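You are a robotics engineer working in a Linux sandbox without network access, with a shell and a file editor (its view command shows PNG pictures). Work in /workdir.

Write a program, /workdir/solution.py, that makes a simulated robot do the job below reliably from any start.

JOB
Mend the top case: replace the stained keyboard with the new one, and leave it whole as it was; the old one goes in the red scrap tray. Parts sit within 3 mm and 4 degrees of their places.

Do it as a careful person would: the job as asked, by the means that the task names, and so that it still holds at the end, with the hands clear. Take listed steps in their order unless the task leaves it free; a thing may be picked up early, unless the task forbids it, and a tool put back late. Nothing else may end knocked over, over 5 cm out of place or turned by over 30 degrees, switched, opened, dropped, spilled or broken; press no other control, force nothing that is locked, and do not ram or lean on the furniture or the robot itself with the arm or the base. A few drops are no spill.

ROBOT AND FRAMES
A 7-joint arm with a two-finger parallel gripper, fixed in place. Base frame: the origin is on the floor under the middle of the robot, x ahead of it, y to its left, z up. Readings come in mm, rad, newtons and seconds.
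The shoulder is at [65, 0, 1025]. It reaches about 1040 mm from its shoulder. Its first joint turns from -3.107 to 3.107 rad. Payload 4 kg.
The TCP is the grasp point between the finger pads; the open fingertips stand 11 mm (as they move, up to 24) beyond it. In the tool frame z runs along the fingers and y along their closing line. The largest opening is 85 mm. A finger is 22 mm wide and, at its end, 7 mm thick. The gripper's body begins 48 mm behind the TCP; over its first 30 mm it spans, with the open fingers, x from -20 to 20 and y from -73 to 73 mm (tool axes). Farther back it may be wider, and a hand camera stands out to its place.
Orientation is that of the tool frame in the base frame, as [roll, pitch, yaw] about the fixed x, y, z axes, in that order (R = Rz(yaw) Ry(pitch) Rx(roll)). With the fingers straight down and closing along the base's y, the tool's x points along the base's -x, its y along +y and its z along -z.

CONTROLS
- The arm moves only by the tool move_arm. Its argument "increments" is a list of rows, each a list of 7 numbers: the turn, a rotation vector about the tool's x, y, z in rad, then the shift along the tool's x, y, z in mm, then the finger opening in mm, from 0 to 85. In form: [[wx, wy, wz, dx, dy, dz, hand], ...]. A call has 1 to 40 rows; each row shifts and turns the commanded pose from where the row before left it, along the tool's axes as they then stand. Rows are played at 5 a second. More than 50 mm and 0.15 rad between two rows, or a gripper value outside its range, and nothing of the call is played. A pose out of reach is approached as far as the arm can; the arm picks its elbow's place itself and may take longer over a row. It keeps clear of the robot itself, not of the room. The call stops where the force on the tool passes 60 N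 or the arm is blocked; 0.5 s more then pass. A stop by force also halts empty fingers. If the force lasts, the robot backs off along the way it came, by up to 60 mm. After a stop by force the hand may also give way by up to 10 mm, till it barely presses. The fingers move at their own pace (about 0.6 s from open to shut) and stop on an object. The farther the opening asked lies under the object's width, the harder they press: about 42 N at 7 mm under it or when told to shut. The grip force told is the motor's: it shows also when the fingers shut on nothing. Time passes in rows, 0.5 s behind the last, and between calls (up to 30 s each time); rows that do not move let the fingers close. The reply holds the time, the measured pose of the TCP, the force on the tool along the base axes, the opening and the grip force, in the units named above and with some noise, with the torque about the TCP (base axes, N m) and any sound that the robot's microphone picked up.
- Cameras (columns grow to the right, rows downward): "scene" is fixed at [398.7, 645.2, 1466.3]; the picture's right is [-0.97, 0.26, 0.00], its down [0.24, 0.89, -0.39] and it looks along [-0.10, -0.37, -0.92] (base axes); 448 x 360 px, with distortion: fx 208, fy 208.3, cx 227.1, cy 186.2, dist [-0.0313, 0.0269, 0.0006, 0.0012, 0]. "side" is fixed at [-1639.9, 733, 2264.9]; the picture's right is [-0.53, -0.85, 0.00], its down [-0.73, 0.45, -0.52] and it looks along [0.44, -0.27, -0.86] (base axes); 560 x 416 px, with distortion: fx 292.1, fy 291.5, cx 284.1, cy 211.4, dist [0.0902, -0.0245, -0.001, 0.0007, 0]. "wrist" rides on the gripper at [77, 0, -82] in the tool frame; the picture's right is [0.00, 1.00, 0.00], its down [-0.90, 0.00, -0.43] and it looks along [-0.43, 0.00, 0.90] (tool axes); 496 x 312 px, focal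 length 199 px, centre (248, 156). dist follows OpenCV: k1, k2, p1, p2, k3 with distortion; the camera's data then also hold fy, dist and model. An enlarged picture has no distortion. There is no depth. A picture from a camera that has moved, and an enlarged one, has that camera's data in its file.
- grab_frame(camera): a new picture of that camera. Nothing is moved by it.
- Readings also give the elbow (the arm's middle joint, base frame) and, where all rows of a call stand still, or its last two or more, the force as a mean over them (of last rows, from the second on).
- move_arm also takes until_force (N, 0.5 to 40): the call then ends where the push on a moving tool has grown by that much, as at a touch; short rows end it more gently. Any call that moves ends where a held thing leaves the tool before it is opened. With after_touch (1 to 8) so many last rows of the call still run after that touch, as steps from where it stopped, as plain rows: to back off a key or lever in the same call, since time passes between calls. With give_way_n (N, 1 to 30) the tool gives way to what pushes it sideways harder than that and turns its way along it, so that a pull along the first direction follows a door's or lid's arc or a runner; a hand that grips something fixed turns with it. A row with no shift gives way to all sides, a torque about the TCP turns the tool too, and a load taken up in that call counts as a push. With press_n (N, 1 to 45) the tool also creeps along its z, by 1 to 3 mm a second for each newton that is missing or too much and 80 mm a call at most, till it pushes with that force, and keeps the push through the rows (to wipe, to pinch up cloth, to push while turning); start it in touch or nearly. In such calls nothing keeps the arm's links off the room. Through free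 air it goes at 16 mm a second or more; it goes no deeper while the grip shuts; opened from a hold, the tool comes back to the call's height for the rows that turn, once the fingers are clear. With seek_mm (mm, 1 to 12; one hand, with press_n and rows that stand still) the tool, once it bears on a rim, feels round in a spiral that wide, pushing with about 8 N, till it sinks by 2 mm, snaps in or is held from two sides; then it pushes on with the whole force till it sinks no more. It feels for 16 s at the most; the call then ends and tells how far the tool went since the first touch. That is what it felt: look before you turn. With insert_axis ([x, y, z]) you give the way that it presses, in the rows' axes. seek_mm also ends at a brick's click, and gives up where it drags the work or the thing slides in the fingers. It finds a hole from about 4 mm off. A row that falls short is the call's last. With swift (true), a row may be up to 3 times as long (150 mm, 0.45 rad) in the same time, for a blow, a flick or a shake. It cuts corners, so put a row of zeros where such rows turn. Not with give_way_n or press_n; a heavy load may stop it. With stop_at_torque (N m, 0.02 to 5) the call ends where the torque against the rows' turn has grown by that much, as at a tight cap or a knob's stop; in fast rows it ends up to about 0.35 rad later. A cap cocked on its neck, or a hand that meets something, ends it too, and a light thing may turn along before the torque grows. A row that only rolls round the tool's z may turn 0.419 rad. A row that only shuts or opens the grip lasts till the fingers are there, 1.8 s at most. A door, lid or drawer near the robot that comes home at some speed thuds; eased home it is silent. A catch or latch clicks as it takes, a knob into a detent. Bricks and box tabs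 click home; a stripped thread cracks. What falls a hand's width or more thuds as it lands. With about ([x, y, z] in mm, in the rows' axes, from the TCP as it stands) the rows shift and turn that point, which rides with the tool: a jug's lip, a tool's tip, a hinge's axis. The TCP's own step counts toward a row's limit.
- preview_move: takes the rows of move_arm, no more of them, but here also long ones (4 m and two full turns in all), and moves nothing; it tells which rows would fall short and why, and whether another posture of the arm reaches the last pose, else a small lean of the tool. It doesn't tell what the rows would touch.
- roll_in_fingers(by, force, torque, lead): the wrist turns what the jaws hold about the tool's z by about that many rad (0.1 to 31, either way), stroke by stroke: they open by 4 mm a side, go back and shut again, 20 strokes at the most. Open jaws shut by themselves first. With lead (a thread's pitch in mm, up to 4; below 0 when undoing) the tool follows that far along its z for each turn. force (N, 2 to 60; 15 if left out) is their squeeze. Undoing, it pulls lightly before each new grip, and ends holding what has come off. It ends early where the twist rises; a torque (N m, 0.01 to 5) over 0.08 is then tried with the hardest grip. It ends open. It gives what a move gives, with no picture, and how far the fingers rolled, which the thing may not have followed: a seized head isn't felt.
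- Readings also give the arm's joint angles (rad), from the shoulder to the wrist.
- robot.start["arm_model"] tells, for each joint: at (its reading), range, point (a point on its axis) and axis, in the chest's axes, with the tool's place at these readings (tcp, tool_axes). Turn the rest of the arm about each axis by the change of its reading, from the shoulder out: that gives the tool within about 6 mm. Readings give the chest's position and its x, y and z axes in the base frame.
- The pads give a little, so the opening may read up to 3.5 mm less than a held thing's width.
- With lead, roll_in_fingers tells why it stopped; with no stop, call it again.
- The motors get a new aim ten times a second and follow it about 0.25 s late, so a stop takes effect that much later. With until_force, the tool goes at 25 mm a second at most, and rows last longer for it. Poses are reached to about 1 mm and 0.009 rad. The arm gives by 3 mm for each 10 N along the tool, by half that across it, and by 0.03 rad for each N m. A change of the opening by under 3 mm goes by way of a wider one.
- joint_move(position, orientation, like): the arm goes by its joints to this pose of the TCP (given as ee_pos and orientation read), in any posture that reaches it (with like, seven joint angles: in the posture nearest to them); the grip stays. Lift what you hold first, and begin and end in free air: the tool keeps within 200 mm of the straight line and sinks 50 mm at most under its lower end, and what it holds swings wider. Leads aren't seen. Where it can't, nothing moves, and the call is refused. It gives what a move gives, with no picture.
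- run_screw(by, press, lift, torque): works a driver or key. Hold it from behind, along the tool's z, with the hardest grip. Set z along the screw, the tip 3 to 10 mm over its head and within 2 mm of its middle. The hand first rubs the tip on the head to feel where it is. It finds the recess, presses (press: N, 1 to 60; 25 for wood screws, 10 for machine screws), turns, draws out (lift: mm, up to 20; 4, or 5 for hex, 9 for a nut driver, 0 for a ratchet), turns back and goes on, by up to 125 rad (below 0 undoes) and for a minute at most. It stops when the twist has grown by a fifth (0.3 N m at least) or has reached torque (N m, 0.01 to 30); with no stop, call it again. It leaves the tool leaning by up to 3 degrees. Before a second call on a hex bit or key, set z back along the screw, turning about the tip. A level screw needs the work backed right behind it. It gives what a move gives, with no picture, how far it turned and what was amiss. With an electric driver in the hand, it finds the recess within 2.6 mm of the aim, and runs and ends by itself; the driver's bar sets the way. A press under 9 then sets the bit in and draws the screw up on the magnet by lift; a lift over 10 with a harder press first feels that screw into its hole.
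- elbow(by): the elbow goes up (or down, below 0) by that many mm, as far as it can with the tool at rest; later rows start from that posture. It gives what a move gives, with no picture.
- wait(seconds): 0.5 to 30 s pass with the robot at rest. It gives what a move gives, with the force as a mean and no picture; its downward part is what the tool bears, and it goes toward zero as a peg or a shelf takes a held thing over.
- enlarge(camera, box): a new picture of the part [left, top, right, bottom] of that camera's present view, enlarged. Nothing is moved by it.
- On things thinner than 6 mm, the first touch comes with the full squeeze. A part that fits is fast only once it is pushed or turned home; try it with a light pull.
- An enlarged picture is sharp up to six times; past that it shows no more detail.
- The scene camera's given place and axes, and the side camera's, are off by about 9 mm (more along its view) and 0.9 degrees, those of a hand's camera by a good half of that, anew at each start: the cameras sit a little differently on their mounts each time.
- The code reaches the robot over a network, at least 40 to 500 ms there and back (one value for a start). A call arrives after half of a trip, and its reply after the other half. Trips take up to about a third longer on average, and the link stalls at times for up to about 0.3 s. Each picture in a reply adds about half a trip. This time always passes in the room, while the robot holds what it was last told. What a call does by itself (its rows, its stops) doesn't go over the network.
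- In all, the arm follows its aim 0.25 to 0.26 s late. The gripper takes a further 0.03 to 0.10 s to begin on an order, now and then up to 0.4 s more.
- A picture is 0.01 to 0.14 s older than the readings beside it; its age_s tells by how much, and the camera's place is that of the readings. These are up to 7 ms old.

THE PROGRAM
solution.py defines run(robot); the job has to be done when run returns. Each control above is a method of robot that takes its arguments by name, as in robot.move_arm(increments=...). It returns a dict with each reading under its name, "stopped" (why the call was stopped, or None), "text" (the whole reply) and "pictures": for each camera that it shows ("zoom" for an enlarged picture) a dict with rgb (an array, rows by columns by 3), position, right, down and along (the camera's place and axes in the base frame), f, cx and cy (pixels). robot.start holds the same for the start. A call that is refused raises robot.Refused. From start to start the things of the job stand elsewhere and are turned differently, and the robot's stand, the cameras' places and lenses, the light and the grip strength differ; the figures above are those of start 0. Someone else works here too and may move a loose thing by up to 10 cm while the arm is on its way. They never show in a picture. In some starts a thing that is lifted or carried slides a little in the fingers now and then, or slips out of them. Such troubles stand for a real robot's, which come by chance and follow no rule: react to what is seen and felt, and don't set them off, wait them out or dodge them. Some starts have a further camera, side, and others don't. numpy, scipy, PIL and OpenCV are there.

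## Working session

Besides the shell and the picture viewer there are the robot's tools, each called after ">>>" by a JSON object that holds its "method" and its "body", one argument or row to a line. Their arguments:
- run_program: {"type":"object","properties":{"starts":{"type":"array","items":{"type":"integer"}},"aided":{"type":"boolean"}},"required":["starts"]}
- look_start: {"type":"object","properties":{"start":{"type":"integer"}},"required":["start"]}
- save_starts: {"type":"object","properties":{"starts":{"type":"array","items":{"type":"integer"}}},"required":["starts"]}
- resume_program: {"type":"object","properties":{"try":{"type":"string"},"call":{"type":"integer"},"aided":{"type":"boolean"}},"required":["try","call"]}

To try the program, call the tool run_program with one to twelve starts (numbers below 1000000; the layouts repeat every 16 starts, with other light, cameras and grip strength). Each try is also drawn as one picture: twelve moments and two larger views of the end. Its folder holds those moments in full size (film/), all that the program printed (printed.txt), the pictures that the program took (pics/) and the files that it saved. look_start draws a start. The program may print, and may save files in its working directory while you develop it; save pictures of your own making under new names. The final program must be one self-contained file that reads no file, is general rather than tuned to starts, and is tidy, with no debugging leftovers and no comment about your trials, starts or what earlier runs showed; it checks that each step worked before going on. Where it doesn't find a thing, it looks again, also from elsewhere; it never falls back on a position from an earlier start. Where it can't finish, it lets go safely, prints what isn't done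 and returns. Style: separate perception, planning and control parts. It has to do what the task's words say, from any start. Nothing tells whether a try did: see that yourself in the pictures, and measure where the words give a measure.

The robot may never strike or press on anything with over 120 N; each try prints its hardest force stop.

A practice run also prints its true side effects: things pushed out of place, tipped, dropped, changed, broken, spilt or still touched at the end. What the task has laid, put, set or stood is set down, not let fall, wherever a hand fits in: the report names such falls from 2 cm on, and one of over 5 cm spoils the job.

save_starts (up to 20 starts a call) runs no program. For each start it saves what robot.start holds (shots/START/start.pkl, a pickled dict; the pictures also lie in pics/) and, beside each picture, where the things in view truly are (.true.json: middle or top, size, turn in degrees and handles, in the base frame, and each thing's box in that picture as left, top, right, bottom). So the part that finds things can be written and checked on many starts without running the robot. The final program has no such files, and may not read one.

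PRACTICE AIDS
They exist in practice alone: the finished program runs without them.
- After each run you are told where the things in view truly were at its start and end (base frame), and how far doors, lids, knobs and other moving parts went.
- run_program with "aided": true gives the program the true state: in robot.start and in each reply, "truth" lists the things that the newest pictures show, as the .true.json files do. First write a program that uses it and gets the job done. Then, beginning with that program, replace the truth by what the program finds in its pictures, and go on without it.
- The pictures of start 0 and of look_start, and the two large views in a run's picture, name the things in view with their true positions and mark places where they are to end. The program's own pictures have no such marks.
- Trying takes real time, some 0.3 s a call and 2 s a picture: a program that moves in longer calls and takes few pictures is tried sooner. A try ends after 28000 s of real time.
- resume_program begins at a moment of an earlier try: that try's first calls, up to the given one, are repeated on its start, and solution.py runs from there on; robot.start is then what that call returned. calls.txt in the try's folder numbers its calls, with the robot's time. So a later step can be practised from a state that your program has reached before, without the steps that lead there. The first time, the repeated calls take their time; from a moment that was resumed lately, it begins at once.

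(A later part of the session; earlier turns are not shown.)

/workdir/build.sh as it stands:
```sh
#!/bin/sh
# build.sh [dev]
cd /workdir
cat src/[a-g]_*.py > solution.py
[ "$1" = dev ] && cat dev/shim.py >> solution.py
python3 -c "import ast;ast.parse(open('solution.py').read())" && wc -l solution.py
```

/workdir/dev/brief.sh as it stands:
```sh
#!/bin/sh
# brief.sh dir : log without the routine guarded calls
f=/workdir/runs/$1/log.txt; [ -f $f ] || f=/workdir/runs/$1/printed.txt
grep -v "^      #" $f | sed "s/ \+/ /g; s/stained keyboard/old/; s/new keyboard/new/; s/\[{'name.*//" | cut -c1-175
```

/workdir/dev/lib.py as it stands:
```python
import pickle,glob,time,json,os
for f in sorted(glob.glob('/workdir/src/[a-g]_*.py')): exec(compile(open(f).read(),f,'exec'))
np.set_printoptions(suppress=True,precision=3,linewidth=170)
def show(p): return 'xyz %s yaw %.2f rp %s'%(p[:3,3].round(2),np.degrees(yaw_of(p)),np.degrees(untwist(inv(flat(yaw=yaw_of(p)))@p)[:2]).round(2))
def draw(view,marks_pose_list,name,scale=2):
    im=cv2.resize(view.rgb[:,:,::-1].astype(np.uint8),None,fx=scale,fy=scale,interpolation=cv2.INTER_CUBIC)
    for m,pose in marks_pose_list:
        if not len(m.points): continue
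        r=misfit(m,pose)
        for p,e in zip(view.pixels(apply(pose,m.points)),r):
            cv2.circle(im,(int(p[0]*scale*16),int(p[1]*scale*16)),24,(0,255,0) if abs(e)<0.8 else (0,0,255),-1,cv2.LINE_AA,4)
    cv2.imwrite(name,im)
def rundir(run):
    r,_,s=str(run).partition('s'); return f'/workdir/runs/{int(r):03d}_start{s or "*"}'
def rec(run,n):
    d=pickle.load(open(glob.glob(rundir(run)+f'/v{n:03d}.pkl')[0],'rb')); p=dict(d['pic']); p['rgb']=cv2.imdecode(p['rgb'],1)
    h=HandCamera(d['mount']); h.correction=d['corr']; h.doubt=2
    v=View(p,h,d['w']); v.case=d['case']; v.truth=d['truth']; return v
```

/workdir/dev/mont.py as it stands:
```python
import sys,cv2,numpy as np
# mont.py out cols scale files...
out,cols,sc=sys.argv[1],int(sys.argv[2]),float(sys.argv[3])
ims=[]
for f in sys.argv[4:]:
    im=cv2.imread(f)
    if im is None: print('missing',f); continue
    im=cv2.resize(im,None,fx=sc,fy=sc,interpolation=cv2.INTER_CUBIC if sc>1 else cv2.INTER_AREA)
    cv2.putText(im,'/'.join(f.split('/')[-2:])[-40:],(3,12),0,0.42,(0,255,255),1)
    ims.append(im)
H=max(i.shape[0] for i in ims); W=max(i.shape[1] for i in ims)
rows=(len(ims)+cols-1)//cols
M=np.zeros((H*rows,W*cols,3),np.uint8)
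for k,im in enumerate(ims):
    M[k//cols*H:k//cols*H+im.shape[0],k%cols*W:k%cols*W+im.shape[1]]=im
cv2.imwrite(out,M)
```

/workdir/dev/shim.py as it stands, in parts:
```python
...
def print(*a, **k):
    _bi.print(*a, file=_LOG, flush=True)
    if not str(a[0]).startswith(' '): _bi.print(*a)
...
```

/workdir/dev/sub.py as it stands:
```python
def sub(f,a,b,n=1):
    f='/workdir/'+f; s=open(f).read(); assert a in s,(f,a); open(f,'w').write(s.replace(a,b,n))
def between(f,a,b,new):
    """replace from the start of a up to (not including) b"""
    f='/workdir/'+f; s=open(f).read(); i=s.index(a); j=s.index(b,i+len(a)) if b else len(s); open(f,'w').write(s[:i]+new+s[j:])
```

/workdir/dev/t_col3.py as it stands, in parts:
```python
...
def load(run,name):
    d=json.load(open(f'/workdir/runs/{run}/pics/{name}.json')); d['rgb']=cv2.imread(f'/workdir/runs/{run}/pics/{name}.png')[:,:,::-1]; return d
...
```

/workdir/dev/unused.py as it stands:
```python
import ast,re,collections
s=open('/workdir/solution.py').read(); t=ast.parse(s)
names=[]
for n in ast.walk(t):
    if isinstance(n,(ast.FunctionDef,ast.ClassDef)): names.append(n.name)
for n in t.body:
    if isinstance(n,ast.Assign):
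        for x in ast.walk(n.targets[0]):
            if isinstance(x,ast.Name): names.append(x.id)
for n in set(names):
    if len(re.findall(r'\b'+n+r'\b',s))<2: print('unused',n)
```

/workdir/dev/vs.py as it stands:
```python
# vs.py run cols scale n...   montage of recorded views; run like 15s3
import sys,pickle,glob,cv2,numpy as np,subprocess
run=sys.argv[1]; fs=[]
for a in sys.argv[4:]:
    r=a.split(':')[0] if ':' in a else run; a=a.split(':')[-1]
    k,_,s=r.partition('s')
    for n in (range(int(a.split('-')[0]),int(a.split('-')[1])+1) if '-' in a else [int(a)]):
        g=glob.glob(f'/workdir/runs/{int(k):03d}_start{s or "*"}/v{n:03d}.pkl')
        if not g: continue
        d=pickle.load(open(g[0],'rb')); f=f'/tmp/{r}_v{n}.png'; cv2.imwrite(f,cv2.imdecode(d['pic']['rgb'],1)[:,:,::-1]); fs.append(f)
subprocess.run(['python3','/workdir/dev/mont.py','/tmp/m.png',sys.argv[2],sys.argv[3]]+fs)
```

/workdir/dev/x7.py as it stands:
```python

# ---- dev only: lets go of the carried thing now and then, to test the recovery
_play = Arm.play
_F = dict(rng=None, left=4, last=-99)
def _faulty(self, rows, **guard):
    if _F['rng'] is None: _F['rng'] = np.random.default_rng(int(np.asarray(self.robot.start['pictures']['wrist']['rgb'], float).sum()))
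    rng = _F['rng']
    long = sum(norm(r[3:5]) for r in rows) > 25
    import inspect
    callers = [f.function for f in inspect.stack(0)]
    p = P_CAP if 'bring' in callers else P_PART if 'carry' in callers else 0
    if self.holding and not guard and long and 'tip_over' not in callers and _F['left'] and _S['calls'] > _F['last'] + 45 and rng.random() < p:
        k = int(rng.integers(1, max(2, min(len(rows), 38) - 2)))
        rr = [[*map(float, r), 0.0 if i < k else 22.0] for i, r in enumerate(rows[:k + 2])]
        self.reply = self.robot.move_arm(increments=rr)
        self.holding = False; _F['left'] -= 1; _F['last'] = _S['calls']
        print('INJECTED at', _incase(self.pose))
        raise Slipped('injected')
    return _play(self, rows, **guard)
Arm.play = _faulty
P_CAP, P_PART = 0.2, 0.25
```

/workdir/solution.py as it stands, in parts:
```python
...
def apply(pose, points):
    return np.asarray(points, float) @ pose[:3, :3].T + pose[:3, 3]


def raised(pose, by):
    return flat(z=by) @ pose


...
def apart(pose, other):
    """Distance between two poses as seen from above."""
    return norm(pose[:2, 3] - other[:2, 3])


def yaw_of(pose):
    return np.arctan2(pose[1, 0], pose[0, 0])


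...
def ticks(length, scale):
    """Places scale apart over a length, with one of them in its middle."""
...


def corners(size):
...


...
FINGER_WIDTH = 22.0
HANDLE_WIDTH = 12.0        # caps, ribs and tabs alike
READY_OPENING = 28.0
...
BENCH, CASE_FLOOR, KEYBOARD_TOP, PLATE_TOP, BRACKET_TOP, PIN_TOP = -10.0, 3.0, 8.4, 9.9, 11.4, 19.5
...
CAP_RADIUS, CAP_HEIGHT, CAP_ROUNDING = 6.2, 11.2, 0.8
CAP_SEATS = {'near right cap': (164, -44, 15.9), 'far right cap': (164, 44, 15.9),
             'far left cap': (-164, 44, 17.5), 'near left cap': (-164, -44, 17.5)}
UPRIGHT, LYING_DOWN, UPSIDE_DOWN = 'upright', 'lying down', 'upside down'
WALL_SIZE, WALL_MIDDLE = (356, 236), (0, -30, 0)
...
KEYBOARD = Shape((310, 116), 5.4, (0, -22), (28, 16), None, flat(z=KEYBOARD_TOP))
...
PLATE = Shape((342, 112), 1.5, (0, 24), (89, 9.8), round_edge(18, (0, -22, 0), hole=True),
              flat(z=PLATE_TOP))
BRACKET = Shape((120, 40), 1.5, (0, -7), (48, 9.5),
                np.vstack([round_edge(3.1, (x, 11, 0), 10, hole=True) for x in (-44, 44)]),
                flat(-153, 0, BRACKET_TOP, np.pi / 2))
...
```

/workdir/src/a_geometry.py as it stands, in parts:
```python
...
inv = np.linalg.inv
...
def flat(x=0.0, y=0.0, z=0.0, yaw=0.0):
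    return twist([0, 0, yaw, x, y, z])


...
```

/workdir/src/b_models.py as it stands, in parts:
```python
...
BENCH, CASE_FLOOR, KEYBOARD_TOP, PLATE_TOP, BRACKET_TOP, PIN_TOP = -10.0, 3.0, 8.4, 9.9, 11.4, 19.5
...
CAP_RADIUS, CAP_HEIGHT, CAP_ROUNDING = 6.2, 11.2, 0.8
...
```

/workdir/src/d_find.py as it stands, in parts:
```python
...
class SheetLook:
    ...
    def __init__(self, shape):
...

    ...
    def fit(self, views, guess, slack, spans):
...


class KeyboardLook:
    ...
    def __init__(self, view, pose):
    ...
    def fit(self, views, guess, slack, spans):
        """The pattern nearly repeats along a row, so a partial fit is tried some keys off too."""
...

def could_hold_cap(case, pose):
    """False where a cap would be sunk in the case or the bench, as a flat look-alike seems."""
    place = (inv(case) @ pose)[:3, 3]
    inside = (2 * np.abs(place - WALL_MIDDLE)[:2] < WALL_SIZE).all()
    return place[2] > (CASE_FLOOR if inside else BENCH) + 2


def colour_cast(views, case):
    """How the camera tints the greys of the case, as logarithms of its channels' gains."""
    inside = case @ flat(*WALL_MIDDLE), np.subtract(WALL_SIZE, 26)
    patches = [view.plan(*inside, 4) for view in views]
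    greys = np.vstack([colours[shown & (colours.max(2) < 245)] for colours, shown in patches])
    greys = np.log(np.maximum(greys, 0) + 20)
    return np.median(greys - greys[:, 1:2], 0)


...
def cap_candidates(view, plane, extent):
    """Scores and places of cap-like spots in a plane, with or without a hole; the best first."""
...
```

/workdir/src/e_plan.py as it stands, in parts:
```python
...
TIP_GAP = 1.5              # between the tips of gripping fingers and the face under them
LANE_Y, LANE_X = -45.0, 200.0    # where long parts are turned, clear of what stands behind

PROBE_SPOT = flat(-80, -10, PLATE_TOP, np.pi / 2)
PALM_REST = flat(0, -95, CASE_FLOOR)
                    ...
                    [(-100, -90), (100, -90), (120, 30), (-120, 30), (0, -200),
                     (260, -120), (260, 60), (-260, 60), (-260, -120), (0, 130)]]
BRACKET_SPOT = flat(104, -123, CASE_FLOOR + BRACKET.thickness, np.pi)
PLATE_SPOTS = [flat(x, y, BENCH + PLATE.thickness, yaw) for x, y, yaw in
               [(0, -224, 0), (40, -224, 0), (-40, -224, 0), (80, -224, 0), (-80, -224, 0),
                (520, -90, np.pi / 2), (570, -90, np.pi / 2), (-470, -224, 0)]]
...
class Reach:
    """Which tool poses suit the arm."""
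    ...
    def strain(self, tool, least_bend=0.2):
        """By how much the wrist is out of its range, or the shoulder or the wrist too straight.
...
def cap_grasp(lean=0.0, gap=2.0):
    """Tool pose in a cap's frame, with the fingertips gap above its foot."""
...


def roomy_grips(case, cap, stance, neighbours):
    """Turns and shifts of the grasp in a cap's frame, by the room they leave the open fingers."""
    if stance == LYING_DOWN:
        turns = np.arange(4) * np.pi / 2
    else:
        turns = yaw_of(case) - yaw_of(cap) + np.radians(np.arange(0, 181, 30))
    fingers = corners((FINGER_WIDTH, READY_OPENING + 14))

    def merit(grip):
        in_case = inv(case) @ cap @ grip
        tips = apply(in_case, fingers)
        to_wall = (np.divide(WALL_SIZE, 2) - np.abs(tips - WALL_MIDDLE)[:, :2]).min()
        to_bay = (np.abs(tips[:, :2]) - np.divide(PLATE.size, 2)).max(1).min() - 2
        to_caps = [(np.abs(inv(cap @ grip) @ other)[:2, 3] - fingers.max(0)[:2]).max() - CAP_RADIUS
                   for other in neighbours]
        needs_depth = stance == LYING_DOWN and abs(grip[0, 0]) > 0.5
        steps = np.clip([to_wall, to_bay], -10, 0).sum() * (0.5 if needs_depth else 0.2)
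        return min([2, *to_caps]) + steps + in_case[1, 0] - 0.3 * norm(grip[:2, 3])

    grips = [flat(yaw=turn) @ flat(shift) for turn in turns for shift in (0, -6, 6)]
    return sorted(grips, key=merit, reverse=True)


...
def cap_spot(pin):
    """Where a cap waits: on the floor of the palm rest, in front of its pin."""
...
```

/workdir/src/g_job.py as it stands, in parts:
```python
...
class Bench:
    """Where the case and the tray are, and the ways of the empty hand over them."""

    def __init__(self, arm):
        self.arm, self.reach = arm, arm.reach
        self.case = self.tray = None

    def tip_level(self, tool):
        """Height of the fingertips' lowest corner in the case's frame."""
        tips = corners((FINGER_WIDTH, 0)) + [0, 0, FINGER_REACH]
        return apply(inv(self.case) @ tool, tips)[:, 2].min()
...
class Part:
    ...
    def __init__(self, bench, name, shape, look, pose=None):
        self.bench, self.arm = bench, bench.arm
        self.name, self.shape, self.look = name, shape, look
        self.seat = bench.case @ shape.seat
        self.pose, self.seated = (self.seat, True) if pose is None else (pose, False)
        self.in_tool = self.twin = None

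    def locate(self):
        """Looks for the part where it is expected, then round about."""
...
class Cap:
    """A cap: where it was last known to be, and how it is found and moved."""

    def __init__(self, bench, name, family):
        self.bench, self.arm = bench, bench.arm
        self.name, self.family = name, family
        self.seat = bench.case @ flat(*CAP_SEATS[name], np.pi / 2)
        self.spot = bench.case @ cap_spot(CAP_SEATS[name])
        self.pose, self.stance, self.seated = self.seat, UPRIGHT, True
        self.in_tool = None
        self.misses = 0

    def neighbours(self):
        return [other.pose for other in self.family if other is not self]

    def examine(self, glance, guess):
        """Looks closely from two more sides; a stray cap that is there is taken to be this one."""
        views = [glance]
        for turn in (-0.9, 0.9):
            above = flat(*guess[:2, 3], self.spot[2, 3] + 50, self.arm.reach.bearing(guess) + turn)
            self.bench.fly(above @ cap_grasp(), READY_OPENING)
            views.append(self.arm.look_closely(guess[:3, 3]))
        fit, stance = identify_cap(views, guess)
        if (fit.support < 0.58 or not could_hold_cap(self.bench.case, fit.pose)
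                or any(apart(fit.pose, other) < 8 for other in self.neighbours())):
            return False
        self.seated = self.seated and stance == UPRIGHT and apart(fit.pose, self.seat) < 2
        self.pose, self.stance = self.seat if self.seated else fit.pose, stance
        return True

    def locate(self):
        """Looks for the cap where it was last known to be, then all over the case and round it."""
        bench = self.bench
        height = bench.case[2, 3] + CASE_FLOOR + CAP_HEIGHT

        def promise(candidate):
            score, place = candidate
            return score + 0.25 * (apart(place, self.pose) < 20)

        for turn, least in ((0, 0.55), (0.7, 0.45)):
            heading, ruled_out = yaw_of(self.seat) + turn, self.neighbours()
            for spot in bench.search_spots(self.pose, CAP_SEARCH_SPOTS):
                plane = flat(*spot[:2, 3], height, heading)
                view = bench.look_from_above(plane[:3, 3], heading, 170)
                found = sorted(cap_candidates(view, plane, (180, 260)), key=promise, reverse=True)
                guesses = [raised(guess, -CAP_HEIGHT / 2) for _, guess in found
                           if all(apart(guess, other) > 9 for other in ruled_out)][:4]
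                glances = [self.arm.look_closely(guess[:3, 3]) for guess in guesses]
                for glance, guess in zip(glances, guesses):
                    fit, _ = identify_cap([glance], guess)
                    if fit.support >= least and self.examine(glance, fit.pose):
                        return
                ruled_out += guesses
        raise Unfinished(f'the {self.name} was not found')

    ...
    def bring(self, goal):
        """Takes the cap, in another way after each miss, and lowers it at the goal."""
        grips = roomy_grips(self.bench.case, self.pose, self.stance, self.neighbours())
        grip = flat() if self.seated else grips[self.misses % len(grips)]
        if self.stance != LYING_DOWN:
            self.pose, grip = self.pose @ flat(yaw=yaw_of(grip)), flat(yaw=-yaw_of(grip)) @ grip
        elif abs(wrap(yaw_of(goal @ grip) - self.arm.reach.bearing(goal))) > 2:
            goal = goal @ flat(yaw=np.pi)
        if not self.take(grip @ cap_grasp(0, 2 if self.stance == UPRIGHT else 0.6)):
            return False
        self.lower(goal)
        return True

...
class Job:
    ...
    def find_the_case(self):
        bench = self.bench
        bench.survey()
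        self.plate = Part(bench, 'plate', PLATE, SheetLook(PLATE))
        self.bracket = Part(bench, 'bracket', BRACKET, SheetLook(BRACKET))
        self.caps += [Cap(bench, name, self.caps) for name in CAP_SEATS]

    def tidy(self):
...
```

```bash
cd /workdir && cat > /tmp/l.py <<'E'
exec(open('/workdir/dev/lib.py').read())
run='31s4005'
early=[rec(run,n) for n in range(1,20)]; early=[v for v in early if v.focal[0]<600 and v.case is not None]
case=rec(run,40).case; cast=colour_cast(early,case); print(cast)
for n in range(29,60):
    v=rec(run,n)
    if v.focal[0]>600: continue
    v.hand.cast=cast
    c=inv(case)@v.pose
    plane=case@flat(c[0,3]-0,c[1,3],CASE_FLOOR+CAP_HEIGHT,np.pi/2)
    print(n,c[:3,3].round(),[(round(float(s),2),(inv(case)@p)[:2,3].round().astype(int).tolist()) for s,p in cap_candidates(v,plane,(180,260))[:16]])
E
python3 /tmp/l.py; python3 dev/vs.py 31s4005 3 1.0 31 41 37 39 78 111; sh dev/brief.sh 031_start4002 | grep -nE "INJECTED|located|FAILED|SHORT|NOT SHOWN" | cut -c1-150
```

```text
[-0.138  0.     0.014]
29 [ -2. -74. 232.] [(0.81, [107, -81]), (0.78, [-24, -100]), (0.47, [-36, -82]), (0.46, [-14, -20]), (0.43, [10, -34]), (0.42, [4, -12]), (0.42, [-6, -12]), (0.41, [13, -15]), (0.41, [-16, -83]), (0.39, [-9, -35]), (0.38, [113, -158]), (0.34, [94, -159]), (0.34, [124, -159]), (0.33, [42, -159]), (0.33, [58, -159]), (0.32, [30, -159])]
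31 [-118.  -71.  184.] [(0.76, [-30, -100]), (0.7, [-146, -82]), (0.48, [4, -11]), (0.42, [-181, -151]), (0.38, [-40, -84]), (0.38, [6, -36]), (0.37, [-12, -36]), (0.36, [-82, -99]), (0.36, [-187, -121]), (0.35, [-149, -157]), (0.35, [-81, -157]), (0.35, [-17, -22]), (0.35, [-115, -98]), (0.35, [-27, -157]), (0.34, [-187, -86]), (0.34, [-1, -157])]
41 [  1.  -2. 183.] [(0.8, [107, -81]), (0.47, [11, -13]), (0.47, [11, -31]), (0.46, [-9, -32]), (0.45, [-36, -77]), (0.42, [19, -21]), (0.4, [-5, -13]), (0.28, [-77, 56]), (0.27, [-89, 56]), (0.27, [-113, 56]), (0.26, [-23, 56]), (0.25, [-125, 56]), (0.25, [-103, 56]), (0.25, [38, 56]), (0.25, [11, 56]), (0.23, [51, 56])]
48 [119.  30. 185.] [(0.48, [184, 95]), (0.43, [13, -32]), (0.41, [188, -37]), (0.4, [188, -48]), (0.4, [188, 22]), (0.4, [10, -10]), (0.39, [188, -20]), (0.39, [188, -9]), (0.39, [188, 4]), (0.38, [-4, -33]), (0.37, [188, 52]), (0.37, [188, 80]), (0.37, [188, 67]), (0.35, [-4, -10]), (0.31, [42, 57]), (0.31, [14, -21])]
53 [102. -74. 182.] [(0.86, [146, -83]), (0.83, [108, -81]), (0.77, [-17, -99]), (0.52, [-18, -19]), (0.45, [180, -153]), (0.45, [14, -34]), (0.43, [-6, -34]), (0.42, [-1, -10]), (0.41, [-7, -82]), (0.39, [187, -79]), (0.38, [187, -125]), (0.38, [8, -10]), (0.37, [187, -21]), (0.37, [187, -48]), (0.37, [187, -38]), (0.37, [149, -156])]
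58 [-121.   34.  184.] [(0.48, [1, -31]), (0.41, [-13, -32]), (0.4, [-186, 91]), (0.37, [-12, -9]), (0.36, [-19, -22]), (0.35, [-49, 99]), (0.34, [-37, 99]), (0.33, [-9, 99]), (0.33, [-189, 66]), (0.32, [-189, -8]), (0.32, [-85, 99]), (0.32, [-1, -16]), (0.32, [-189, -37]), (0.32, [-87, 57]), (0.32, [-103, 99]), (0.32, [-189, 19])]
13:INJECTED at [-112.28 -79.22 52.4 ] y90.06 rp[179.91 -0. ]
19: located near left cap lying down [-141.02 -74.08 9.57] y112.84 rp[0. 0.] | true-est xy [0.1 0. ] yaw 0.2 tilt 90 z [750.0, 768.0]
23: located near left cap lying down [-55.63 -90.27 9.76] y-165.49 rp[0. 0.] | true-est xy [ 0.3 -0.1] yaw 0.6 tilt 90 z [751.0, 767.0]
27: located near left cap upside down [-57.51 -91.55 9.48] y90.00 rp[0. 0.] | true-est xy [0.6 0.5] yaw -5.9 tilt 180 z [753.0, 764.0]
31: located near left cap lying down [-62.2 -92.09 9.8 ] y-167.67 rp[0. 0.] | true-est xy [0.3 0.5] yaw 1.8 tilt 87 z [751.0, 767.0]
35: located near left cap upright [-64.3 -92.34 8.85] y90.00 rp[0. 0.] | true-est xy [-0.1 0.2] yaw 27.1 tilt 0 z [753.0, 764.0]
38: v72 cap NOT SHOWN [-146.22 -81.98 8.6 ] y90.00 rp[0. 0.] | true-est xy [-5.6 -0.1] yaw 0.1 tilt 0 z [753.0, 764.0]
41: located far left cap upright [-149.79 -85.91 8.96] y90.00 rp[0. 0.] | true-est xy [-0.3 0.2] yaw 0.1 tilt 0 z [753.0, 764.0]
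49: located bracket [ 103.95 -123.86 3.97] y-179.92 rp[0.2 0.64] | true-est xy [0.4 0.6] yaw 0.0 tilt 0 z [753.0, 764.0]
59: located plate [ -1.87 -224.68 -9.42] y0.22 rp[ 1.5 -0.84] | true-est xy [ 1.5 -0.1] yaw -0.1 tilt 0 z [740.0, 751.0]
62: located new [-308.14 -54.56 -4.68] y-68.35 rp[ 0.1 -0.12] | true-est xy [ 0.3 -0.1] yaw 0.4 tilt 0 z [740.0, 761.0]
69:INJECTED at [ -0.08 -67.67 62.1 ] y179.96 rp[-179.96 0. ]
74: located old [ 0.79 -13.88 10.76] y1.70 rp[-2.54 0.07] | true-est xy [ 0.4 -0.1] yaw 0.4 tilt 3 z [753.0, 780.0]
85: located old [303.44 -55.39 -0.74] y-100.78 rp[ 0.16 -0.04] | true-est xy [ 0.1 -0.4] yaw -0.1 tilt 0 z [744.0, 765.0]
86: v107 cap NOT SHOWN [108.07 -82.23 8.6 ] y90.00 rp[0. 0.] | true-est xy [ 9. -28.8] yaw 36.1 tilt 90 z [751.0, 767.0]
89: located near right cap lying down [150.77 -92.01 10.27] y-171.64 rp[0. 0.] | true-est xy [-0.2 0.3] yaw -5.3 tilt 87 z [751.0, 767.0]
91: take FAILED near right cap
94: located near right cap lying down [151.25 -92.11 9.99] y-171.17 rp[0. 0.] | true-est xy [-0.4 0.7] yaw -5.7 tilt 87 z [751.0, 767.0]
96: take FAILED near right cap
99: located near right cap lying down [151.25 -92.11 9.85] y-171.15 rp[0. 0.] | true-est xy [-0.4 0.7] yaw -5.8 tilt 87 z [751.0, 767.0]
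101: take FAILED near right cap
104: located near right cap lying down [151.4 -92.19 9.71] y-170.01 rp[0. 0.] | true-est xy [0.5 0.9] yaw -5.9 tilt 87 z [751.0, 767.0]
106: take FAILED near right cap
109: located near right cap lying down [151.59 -92.08 9.91] y-171.00 rp[0. 0.] | true-est xy [0.3 0.9] yaw -4.9 tilt 87 z [751.0, 767.0]
113: located near right cap lying down [-55.56 -87.49 9.45] y-164.52 rp[0. 0.] | true-est xy [0.3 0. ] yaw 0.6 tilt 90 z [751.0, 767.0]
117: located near right cap upright [-59.31 -89.78 8.5 ] y90.00 rp[0. 0.] | true-est xy [-0.4 -0. ] yaw 33.1 tilt 0 z [753.0, 764.0]
119:INJECTED at [-10.94 -87.21 52.3 ] y90.00 rp[-179.91 -0. ]
123: located near right cap upright [-12.34 -94.29 8.83] y90.00 rp[0. 0.] | true-est xy [-0.4 0.4] yaw 35.1 tilt 0 z [753.0, 764.0]
126: v172 cap NOT SHOWN [146.16 -81.2 8.6 ] y90.00 rp[0. 0.] | true-est xy [-17.6 -6.6] yaw 33.1 tilt 90 z [753.0, 766.0]
129: located far right cap lying down [138.55 -98.65 9.7 ] y-57.27 rp[0. 0.] | true-est xy [0.2 0.3] yaw 0.4 tilt 90 z [753.0, 766.0]
131: take FAILED far right cap
134: located far right cap lying down [143.64 -94.35 9.52] y-57.49 rp[0. 0.] | true-est xy [ 0.5 -0.1] yaw 1.6 tilt 90 z [750.0, 768.0]
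138: located far right cap lying down [-56.76 -86.91 9.77] y-165.51 rp[0. 0.] | true-est xy [-0.3 0.7] yaw 0.6 tilt 90 z [750.0, 768.0]
142: located far right cap upside down [-61.26 -88.17 9.26] y90.00 rp[0. 0.] | true-est xy [-0.2 0.4] yaw 38.1 tilt 180 z [753.0, 764.0]
146: located far right cap lying down [-65.81 -89.48 10.3 ] y-164.91 rp[0. 0.] | true-est xy [-0. 0.1] yaw -0.0 tilt 90 z [750.0, 768.0]
150: located far right cap upright [-72.25 -90.67 9.11] y90.00 rp[0. 0.] | true-est xy [0.3 0.4] yaw -36.9 tilt 0 z [753.0, 764.0]
153: v221 cap NOT SHOWN [-107.79 -81.88 8.6 ] y90.00 rp[0. 0.] | true-est xy [-32.8 27.1] yaw 0.1 tilt 0 z [753.0, 764.0]
157: located near left cap lying down [-114.59 -99.74 5.26] y90.34 rp[0. 0.] | true-est xy [-15.3 34.8] yaw -0.3 tilt 0 z [753.0, 764.0]
159: take FAILED near left cap
176:SHORT #718 [1.115, 1.398, 0.187, 0.037, -0.183, 1.7, 0.419] ['out of reach, approached as far as the arm can: row 8 (row 8: joint 4 at its end (1 
177:SHORT #719 [1.117, 1.396, 0.239, 0.037, -0.236, 1.696, 0.297] ['out of reach, approached as far as the arm can: row 4 (row 4: joint 4 at its end (
178:SHORT #720 [1.122, 1.398, 0.291, 0.033, -0.284, 1.691, 0.162] ['out of reach, approached as far as the arm can: row 4 (row 4: joint 4 at its end (
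179: MOVE FELL SHORT (np.float64(40.7411930089033), np.float64(1.0316712224495852)) [-182.29 91.77 79. ] y58.98 rp[180. 0.] [1.122, 1.398, 0.291, 0.03
180:SHORT #722 [1.121, 1.4, 0.286, 0.033, -0.286, 1.688, 0.216] ['out of reach, approached as far as the arm can: row 2 (row 2: joint 4 at its end (1 
181:SHORT #723 [1.122, 1.4, 0.302, 0.033, -0.298, 1.684, 0.262] ['out of reach, approached as far as the arm can: row 2 (row 2: joint 4 at its end (1 
182:SHORT #724 [1.124, 1.403, 0.342, 0.024, -0.34, 1.686, 0.314] ['out of reach, approached as far as the arm can: row 2 (row 2: joint 4 at its end (1
183: MOVE FELL SHORT (np.float64(36.899377730900184), np.float64(0.6133664754314545)) [-182.29 91.77 79. ] y162.11 rp[180. 0.] [1.124, 1.403, 0.342, 0
193: located near left cap upright [-105.25 -139.67 8.33] y90.00 rp[0. 0.] | true-est xy [-0.7 -0.3] yaw -28.9 tilt 0 z [753.0, 764.0]
197: located new [-308.33 -54.45 -4.98] y-68.37 rp[ 0.11 -0.1 ] | true-est xy [ 0.4 -0.3] yaw 0.5 tilt 0 z [740.0, 761.0]
202:INJECTED at [-220.15 -52.16 63.1 ] y111.89 rp[-179.91 0. ]
206: located new [-222.2 -45.91 11.38] y-70.57 rp[11.64 -2.15] | true-est xy [-0.5 0.6] yaw -0.3 tilt 12 z [739.0, 794.0]
211: located new [-305.35 -32.87 -4.85] y-77.19 rp[ 0.07 -0.12] | true-est xy [-0. -0.5] yaw 0.3 tilt 0 z [740.0, 761.0]
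221: located new [-0.54 -0.06 8.13] y-0.22 rp[-0.04 -0.01] | true-est xy [0.5 0.2] yaw 0.3 tilt 0 z [753.0, 774.0]
224: located plate [ -0.72 -225.39 -10.52] y-0.12 rp[3.1 0.05] | true-est xy [1.2 1.2] yaw 0.2 tilt 0 z [740.0, 751.0]
232: located plate [-0.35 -0.27 9.35] y-0.20 rp[0.22 0.04] | true-est xy [0.6 0.5] yaw 0.3 tilt 0 z [758.0, 770.0]
235: located bracket [ 103.84 -120.3 4.39] y178.81 rp[ 1.46 -0.3 ] | true-est xy [-0. 1.] yaw 0.3 tilt 0 z [753.0, 764.0]
243: located bracket [-11.41 -78.16 8.33] y138.71 rp[-1.85 -1.73] | true-est xy [ 0.5 -0.3] yaw -0.6 tilt 5 z [753.0, 774.0]
251: located bracket [-154.06 0.46 9.97] y89.88 rp[ 4.04 -0.48] | true-est xy [0.6 0.1] yaw 0.2 tilt 0 z [760.0, 771.0]
263: located old [303.43 -55.53 -0.8 ] y-100.76 rp[ 0.12 -0.01] | true-est xy [ 0.2 -0.4] yaw -0.2 tilt 0 z [744.0, 765.0]
```

View /tmp/m.png

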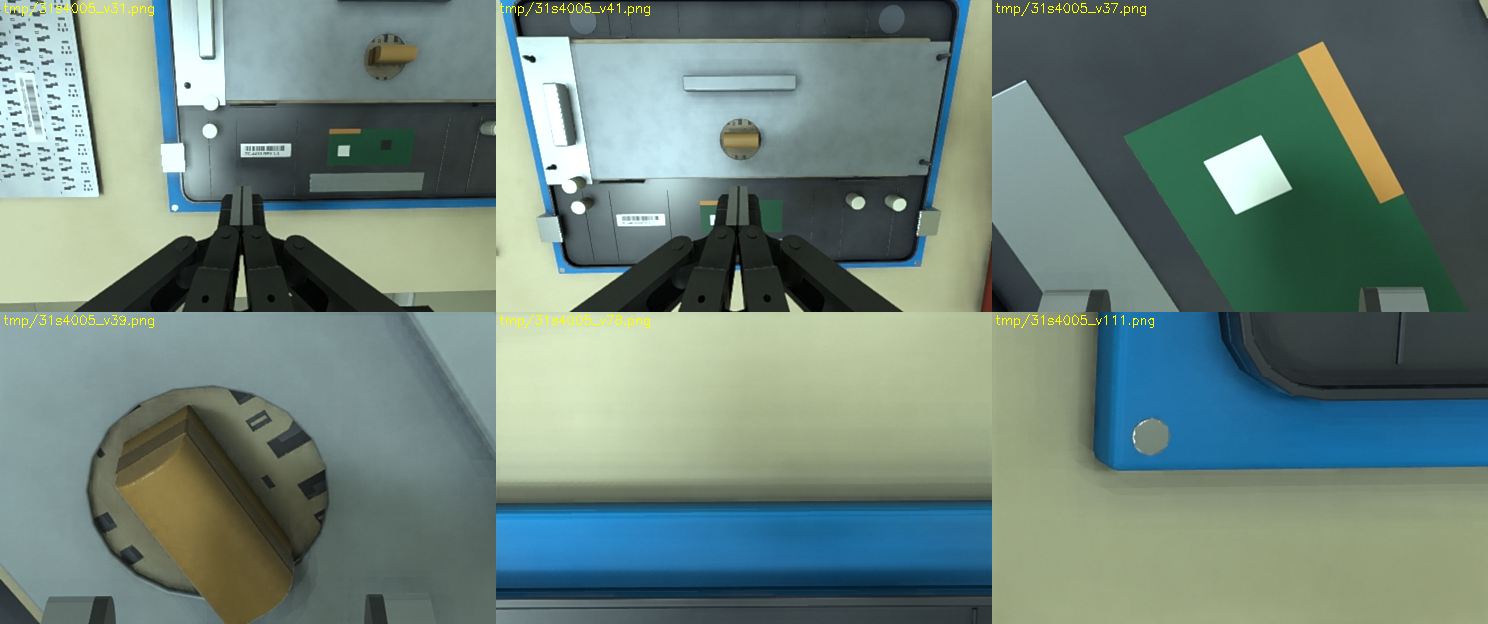

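```bash
cd /workdir && grep -c "cap has slipped" runs/0*/printed.txt | grep -v ":0" | while IFS=: read f n; do echo $f $n inj $(grep -c INJECTED $f); done; python3 - <<'E'
import sys; sys.path.insert(0,'dev')
from sub import *
between('src/d_find.py','def could_hold_cap','def colour_cast','''def could_hold_cap(case, pose, covers):
    """False where a cap would be sunk in what lies under it, as a flat look-alike seems.

    covers are the poses and sizes of the flat parts that are in the case.
    """
    faces = [(raised(case, BENCH), np.inf),
             (raised(case, CASE_FLOOR) @ flat(*WALL_MIDDLE), WALL_SIZE), *covers]
    places = [((inv(face) @ pose)[:3, 3], size) for face, size in faces]
    return all(place[2] > 3 for place, size in places if (2 * np.abs(place[:2]) < size).all())


''')
sub('src/e_plan.py','''LANE_Y, LANE_X = -45.0, 200.0    # where long parts are turned, clear of what stands behind
''','''LANE_Y, LANE_X = -45.0, 200.0    # where long parts are turned, clear of what stands behind
BACK_LIMIT = 118.0         # beyond this y the hand could meet what stands behind
''')
sub('src/e_plan.py','''(-260, 60), (-260, -120), (0, 130)]]''','''(-260, 60), (-260, -120)]]''')
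sub('src/e_plan.py','''def roomy_grips(case, cap, stance, neighbours):
''','''def is_approachable(reach, case, cap):
    return (inv(case) @ cap)[1, 3] < BACK_LIMIT and reach.strain(cap @ cap_grasp(), 0) < 10


def pins_and_handles(case, parts):
    """Places where something stands up from the case or from parts, given by pose and shape."""
    pins = [case @ flat(*seat) for seat in CAP_SEATS.values()]
    return pins + [pose @ flat(*shape.handle) @ flat(x)
                   for pose, shape in [(case @ KEYBOARD.seat, KEYBOARD), *parts]
                   for x in ticks(shape.handle_size[0] - HANDLE_WIDTH, 4)]


def roomy_grips(case, cap, stance, obstacles):
''')
sub('src/e_plan.py','''    fingers = corners((FINGER_WIDTH, READY_OPENING + 14))

''','''    fingers = corners((FINGER_WIDTH, READY_OPENING + 14))
    beside = [other[:3, 3] for other in obstacles if apart(other, cap) > CAP_RADIUS]

''')
sub('src/e_plan.py','''        to_caps = [(np.abs(inv(cap @ grip) @ other)[:2, 3] - fingers.max(0)[:2]).max() - CAP_RADIUS
                   for other in neighbours]
''','''        gaps = np.abs(apply(inv(cap @ grip), beside)) - fingers.max(0) - CAP_RADIUS
        to_obstacles = min(gaps[:, :2].max(1).min(), 2)
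''')
sub('src/e_plan.py','''return min([2, *to_caps]) + steps''','''return to_obstacles + steps''')
g='src/g_job.py'
sub(g,'''    """Where the case and the tray are, and the ways of the empty hand over them."""
''','''    """Where the things are, and the ways of the empty hand over them."""
''')
sub(g,'''        self.case = self.tray = None

''','''        self.case = self.tray = None
        self.parts, self.caps = [], []

''')
sub(g,'''        self.in_tool = self.twin = None
''','''        self.in_tool = self.twin = None
        bench.parts.append(self)
''')
sub(g,'''    def __init__(self, bench, name, family):
        self.bench, self.arm = bench, bench.arm
        self.name, self.family = name, family
''','''    def __init__(self, bench, name):
        self.bench, self.arm, self.name = bench, bench.arm, name
''')
sub(g,'''        self.misses = 0

    def neighbours(self):
        return [other.pose for other in self.family if other is not self]
''','''        self.misses = 0
        bench.caps.append(self)

    def neighbours(self):
        return [other.pose for other in self.bench.caps if other is not self]

    def obstacles(self):
        parts = [(part.pose, part.shape) for part in self.bench.parts]
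        return self.neighbours() + pins_and_handles(self.bench.case, parts)
''')
sub(g,'''        if (fit.support < 0.58 or not could_hold_cap(self.bench.case, fit.pose)
''','''        covers = [(part.seat, part.shape.size) for part in self.bench.parts if part.seated]
        if (fit.support < 0.58 or not could_hold_cap(self.bench.case, fit.pose, covers)
''')
sub(g,'''            return score + 0.25 * (apart(place, self.pose) < 20)
''','''            return score + 0.3 * np.exp(-apart(place, self.pose) / 50)
''')
sub(g,'''                           if all(apart(guess, other) > 9 for other in ruled_out)][:4]
''','''                           if is_approachable(bench.reach, bench.case, guess)
                           and all(apart(guess, other) > 9 for other in ruled_out)][:4]
''')
sub(g,'''self.stance, self.neighbours())
        grip =''','''self.stance, self.obstacles())
        grip =''')
sub(g,'''        self.caps += [Cap(bench, name, self.caps) for name in CAP_SEATS]
''','''        self.caps = [Cap(bench, name) for name in CAP_SEATS]
''')
E
./build.sh; awk 'length>100' solution.py; python3 dev/unused.py
cat > /tmp/l.py <<'E'
exec(open('/workdir/dev/lib.py').read())
case=flat(); parts=[(PLATE.seat,PLATE),(BRACKET.seat,BRACKET)]
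def top(cap,stance,obs,n=3): return [(round(np.degrees(yaw_of(cap@g))),(cap@g)[:2,3].round().tolist()) for g in roomy_grips(case,cap,stance,obs)[:n]]
spots=[cap_spot(s) for s in CAP_SEATS.values()]
for ps in (parts,[(PLATE_SPOTS[0],PLATE),(BRACKET_SPOT,BRACKET)]):
    for s in spots: print('parked',top(s,UPRIGHT,[o for o in spots if o is not s]+pins_and_handles(case,ps),2))
for p in [(-161,7),(-158.5,0),(-133,0),(0,37),(10,11),(0,-9),(-160,34),(155,44)]:
    print(p,top(flat(*p,17,np.pi/2),UPRIGHT,pins_and_handles(case,parts)))
print('lying',top(flat(151,-92,9,np.radians(-171)),LYING_DOWN,[spots[1]]+pins_and_handles(case,[(BRACKET_SPOT,BRACKET)]),5))
cov=[(s,sh.size) for s,sh in parts]
for p in [(-0.4,-11.7,9.3),(-114.6,-99.7,5.3),(-143.8,-58.8,16.8),(-161,7,17.5),(-105,-139,8.3),(0,0,15.2),(250,0,-4),(164,44,15.9),(-164,44,17.5)]: print(p,could_hold_cap(case,flat(*p),cov))
for s in range(16):
    st=pickle.load(open(f'/workdir/shots/{s}/start.pkl','rb')); r=Reach(st)
    T={t['name']:t for f in glob.glob(f'/workdir/shots/{s}/pics/*.true.json') for t in (lambda j: j if isinstance(j,list) else j.get('things',[]))(json.load(open(f)))}
    t=T['backing plate']; c=flat(*(t.get('centre') or t.get('middle'))[:2],750,np.radians(t.get('yaw',t.get('turn',0))))
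    print(s,[round(r.strain(c@flat(*p[:2],14.2)@cap_grasp(),0),1) for p in list(CAP_SEATS.values())+[(-182,92),(170,80),(-170,80),(0,-140),(0,-200),(0,-280)]])
E
python3 /tmp/l.py
```

```text
runs/021_start32/printed.txt 1 inj 3
runs/021_start35/printed.txt 1 inj 2
runs/021_start36/printed.txt 1 inj 2
runs/022_start54/printed.txt 2 inj 3
runs/022_start55/printed.txt 1 inj 3
runs/022_start57/printed.txt 2 inj 4
runs/022_start63/printed.txt 2 inj 3
runs/023_start55/printed.txt 2 inj 2
runs/031_start33/printed.txt 1 inj 2
runs/031_start4002/printed.txt 2 inj 4
runs/031_start4003/printed.txt 1 inj 4
runs/031_start4005/printed.txt 2 inj 4
1619 solution.py
parked [(90, [108.0, -82.0]), (60, [108.0, -82.0])]
parked [(90, [146.0, -82.0]), (60, [146.0, -82.0])]
parked [(90, [-146.0, -82.0]), (60, [-146.0, -82.0])]
parked [(90, [-108.0, -82.0]), (60, [-108.0, -82.0])]
parked [(90, [108.0, -82.0]), (60, [108.0, -82.0])]
parked [(90, [146.0, -82.0]), (60, [146.0, -82.0])]
parked [(90, [-146.0, -82.0]), (60, [-146.0, -82.0])]
parked [(90, [-108.0, -82.0]), (60, [-108.0, -82.0])]
(-161, 7) [(0, [-167.0, 7.0]), (180, [-167.0, 7.0]), (0, [-161.0, 7.0])]
(-158.5, 0) [(0, [-164.0, 0.0]), (180, [-164.0, 0.0]), (0, [-158.0, 0.0])]
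(-133, 0) [(0, [-127.0, 0.0]), (180, [-127.0, 0.0]), (0, [-133.0, 0.0])]
(0, 37) [(90, [0.0, 43.0]), (90, [0.0, 37.0]), (120, [-3.0, 42.0])]
(10, 11) [(90, [10.0, 5.0]), (90, [10.0, 11.0]), (60, [7.0, 6.0])]
(0, -9) [(90, [0.0, -3.0]), (90, [0.0, -9.0]), (120, [-3.0, -4.0])]
(-160, 34) [(120, [-157.0, 29.0]), (150, [-155.0, 31.0]), (90, [-160.0, 28.0])]
(155, 44) [(0, [149.0, 44.0]), (180, [149.0, 44.0]), (30, [150.0, 41.0])]
lying [(99, [152.0, -98.0]), (-81, [152.0, -98.0]), (99, [151.0, -92.0]), (-81, [151.0, -92.0]), (9, [157.0, -91.0])]
(-0.4, -11.7, 9.3) False
(-114.6, -99.7, 5.3) False
(-143.8, -58.8, 16.8) True
(-161, 7, 17.5) True
(-105, -139, 8.3) True
(0, 0, 15.2) True
(250, 0, -4) True
(164, 44, 15.9) True
(-164, 44, 17.5) True
0 [np.float64(0.0), np.float64(0.0), np.float64(0.0), np.float64(0.0), np.float64(0.3), np.float64(0.0), np.float64(0.0), np.float64(0.0), np.float64(0.0), np.float64(0.0)]
1 [np.float64(0.0), np.float64(0.0), np.float64(0.0), np.float64(0.0), np.float64(0.0), np.float64(0.0), np.float64(0.0), np.float64(0.0), np.float64(0.0), np.float64(29.3)]
2 [np.float64(0.0), np.float64(0.0), np.float64(0.0), np.float64(0.0), np.float64(48.5), np.float64(0.0), np.float64(33.2), np.float64(0.0), np.float64(0.0), np.float64(0.0)]
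3 [np.float64(0.0), np.float64(0.0), np.float64(0.0), np.float64(0.0), np.float64(0.0), np.float64(0.0), np.float64(0.0), np.float64(0.0), np.float64(0.0), np.float64(49.1)]
4 [np.float64(0.0), np.float64(0.0), np.float64(0.0), np.float64(0.0), np.float64(4.9), np.float64(0.0), np.float64(0.0), np.float64(0.0), np.float64(0.0), np.float64(0.0)]
5 [np.float64(0.0), np.float64(0.0), np.float64(0.0), np.float64(0.0), np.float64(0.0), np.float64(0.0), np.float64(0.0), np.float64(0.0), np.float64(0.0), np.float64(51.7)]
6 [np.float64(0.0), np.float64(0.0), np.float64(0.0), np.float64(0.0), np.float64(33.0), np.float64(0.7), np.float64(18.1), np.float64(0.0), np.float64(0.0), np.float64(0.0)]
7 [np.float64(0.0), np.float64(0.0), np.float64(0.0), np.float64(0.0), np.float64(0.0), np.float64(0.0), np.float64(0.0), np.float64(0.0), np.float64(0.0), np.float64(0.0)]
8 [np.float64(0.0), np.float64(0.0), np.float64(0.0), np.float64(0.0), np.float64(33.9), np.float64(1.6), np.float64(19.1), np.float64(0.0), np.float64(0.0), np.float64(0.0)]
9 [np.float64(0.0), np.float64(0.0), np.float64(0.0), np.float64(0.0), np.float64(0.0), np.float64(0.0), np.float64(0.0), np.float64(0.0), np.float64(0.0), np.float64(0.0)]
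10 [np.float64(0.0), np.float64(0.0), np.float64(0.0), np.float64(0.0), np.float64(0.0), np.float64(0.0), np.float64(0.0), np.float64(0.0), np.float64(0.0), np.float64(0.0)]
11 [np.float64(0.0), np.float64(0.0), np.float64(0.0), np.float64(0.0), np.float64(0.0), np.float64(0.0), np.float64(0.0), np.float64(0.0), np.float64(0.0), np.float64(0.0)]
12 [np.float64(0.0), np.float64(0.0), np.float64(0.0), np.float64(0.0), np.float64(27.9), np.float64(0.0), np.float64(12.0), np.float64(0.0), np.float64(0.0), np.float64(0.0)]
13 [np.float64(0.0), np.float64(0.0), np.float64(0.0), np.float64(0.0), np.float64(36.9), np.float64(4.8), np.float64(22.1), np.float64(0.0), np.float64(0.0), np.float64(0.0)]
14 [np.float64(0.0), np.float64(0.0), np.float64(0.0), np.float64(0.0), np.float64(0.0), np.float64(0.0), np.float64(0.0), np.float64(0.0), np.float64(0.0), np.float64(0.0)]
15 [np.float64(0.0), np.float64(0.0), np.float64(0.0), np.float64(0.0), np.float64(26.4), np.float64(0.0), np.float64(10.5), np.float64(0.0), np.float64(0.0), np.float64(0.0)]
```

```bash
cd /workdir && ./build.sh dev; cat dev/x7.py >> solution.py
```

```text
1708 solution.py
```

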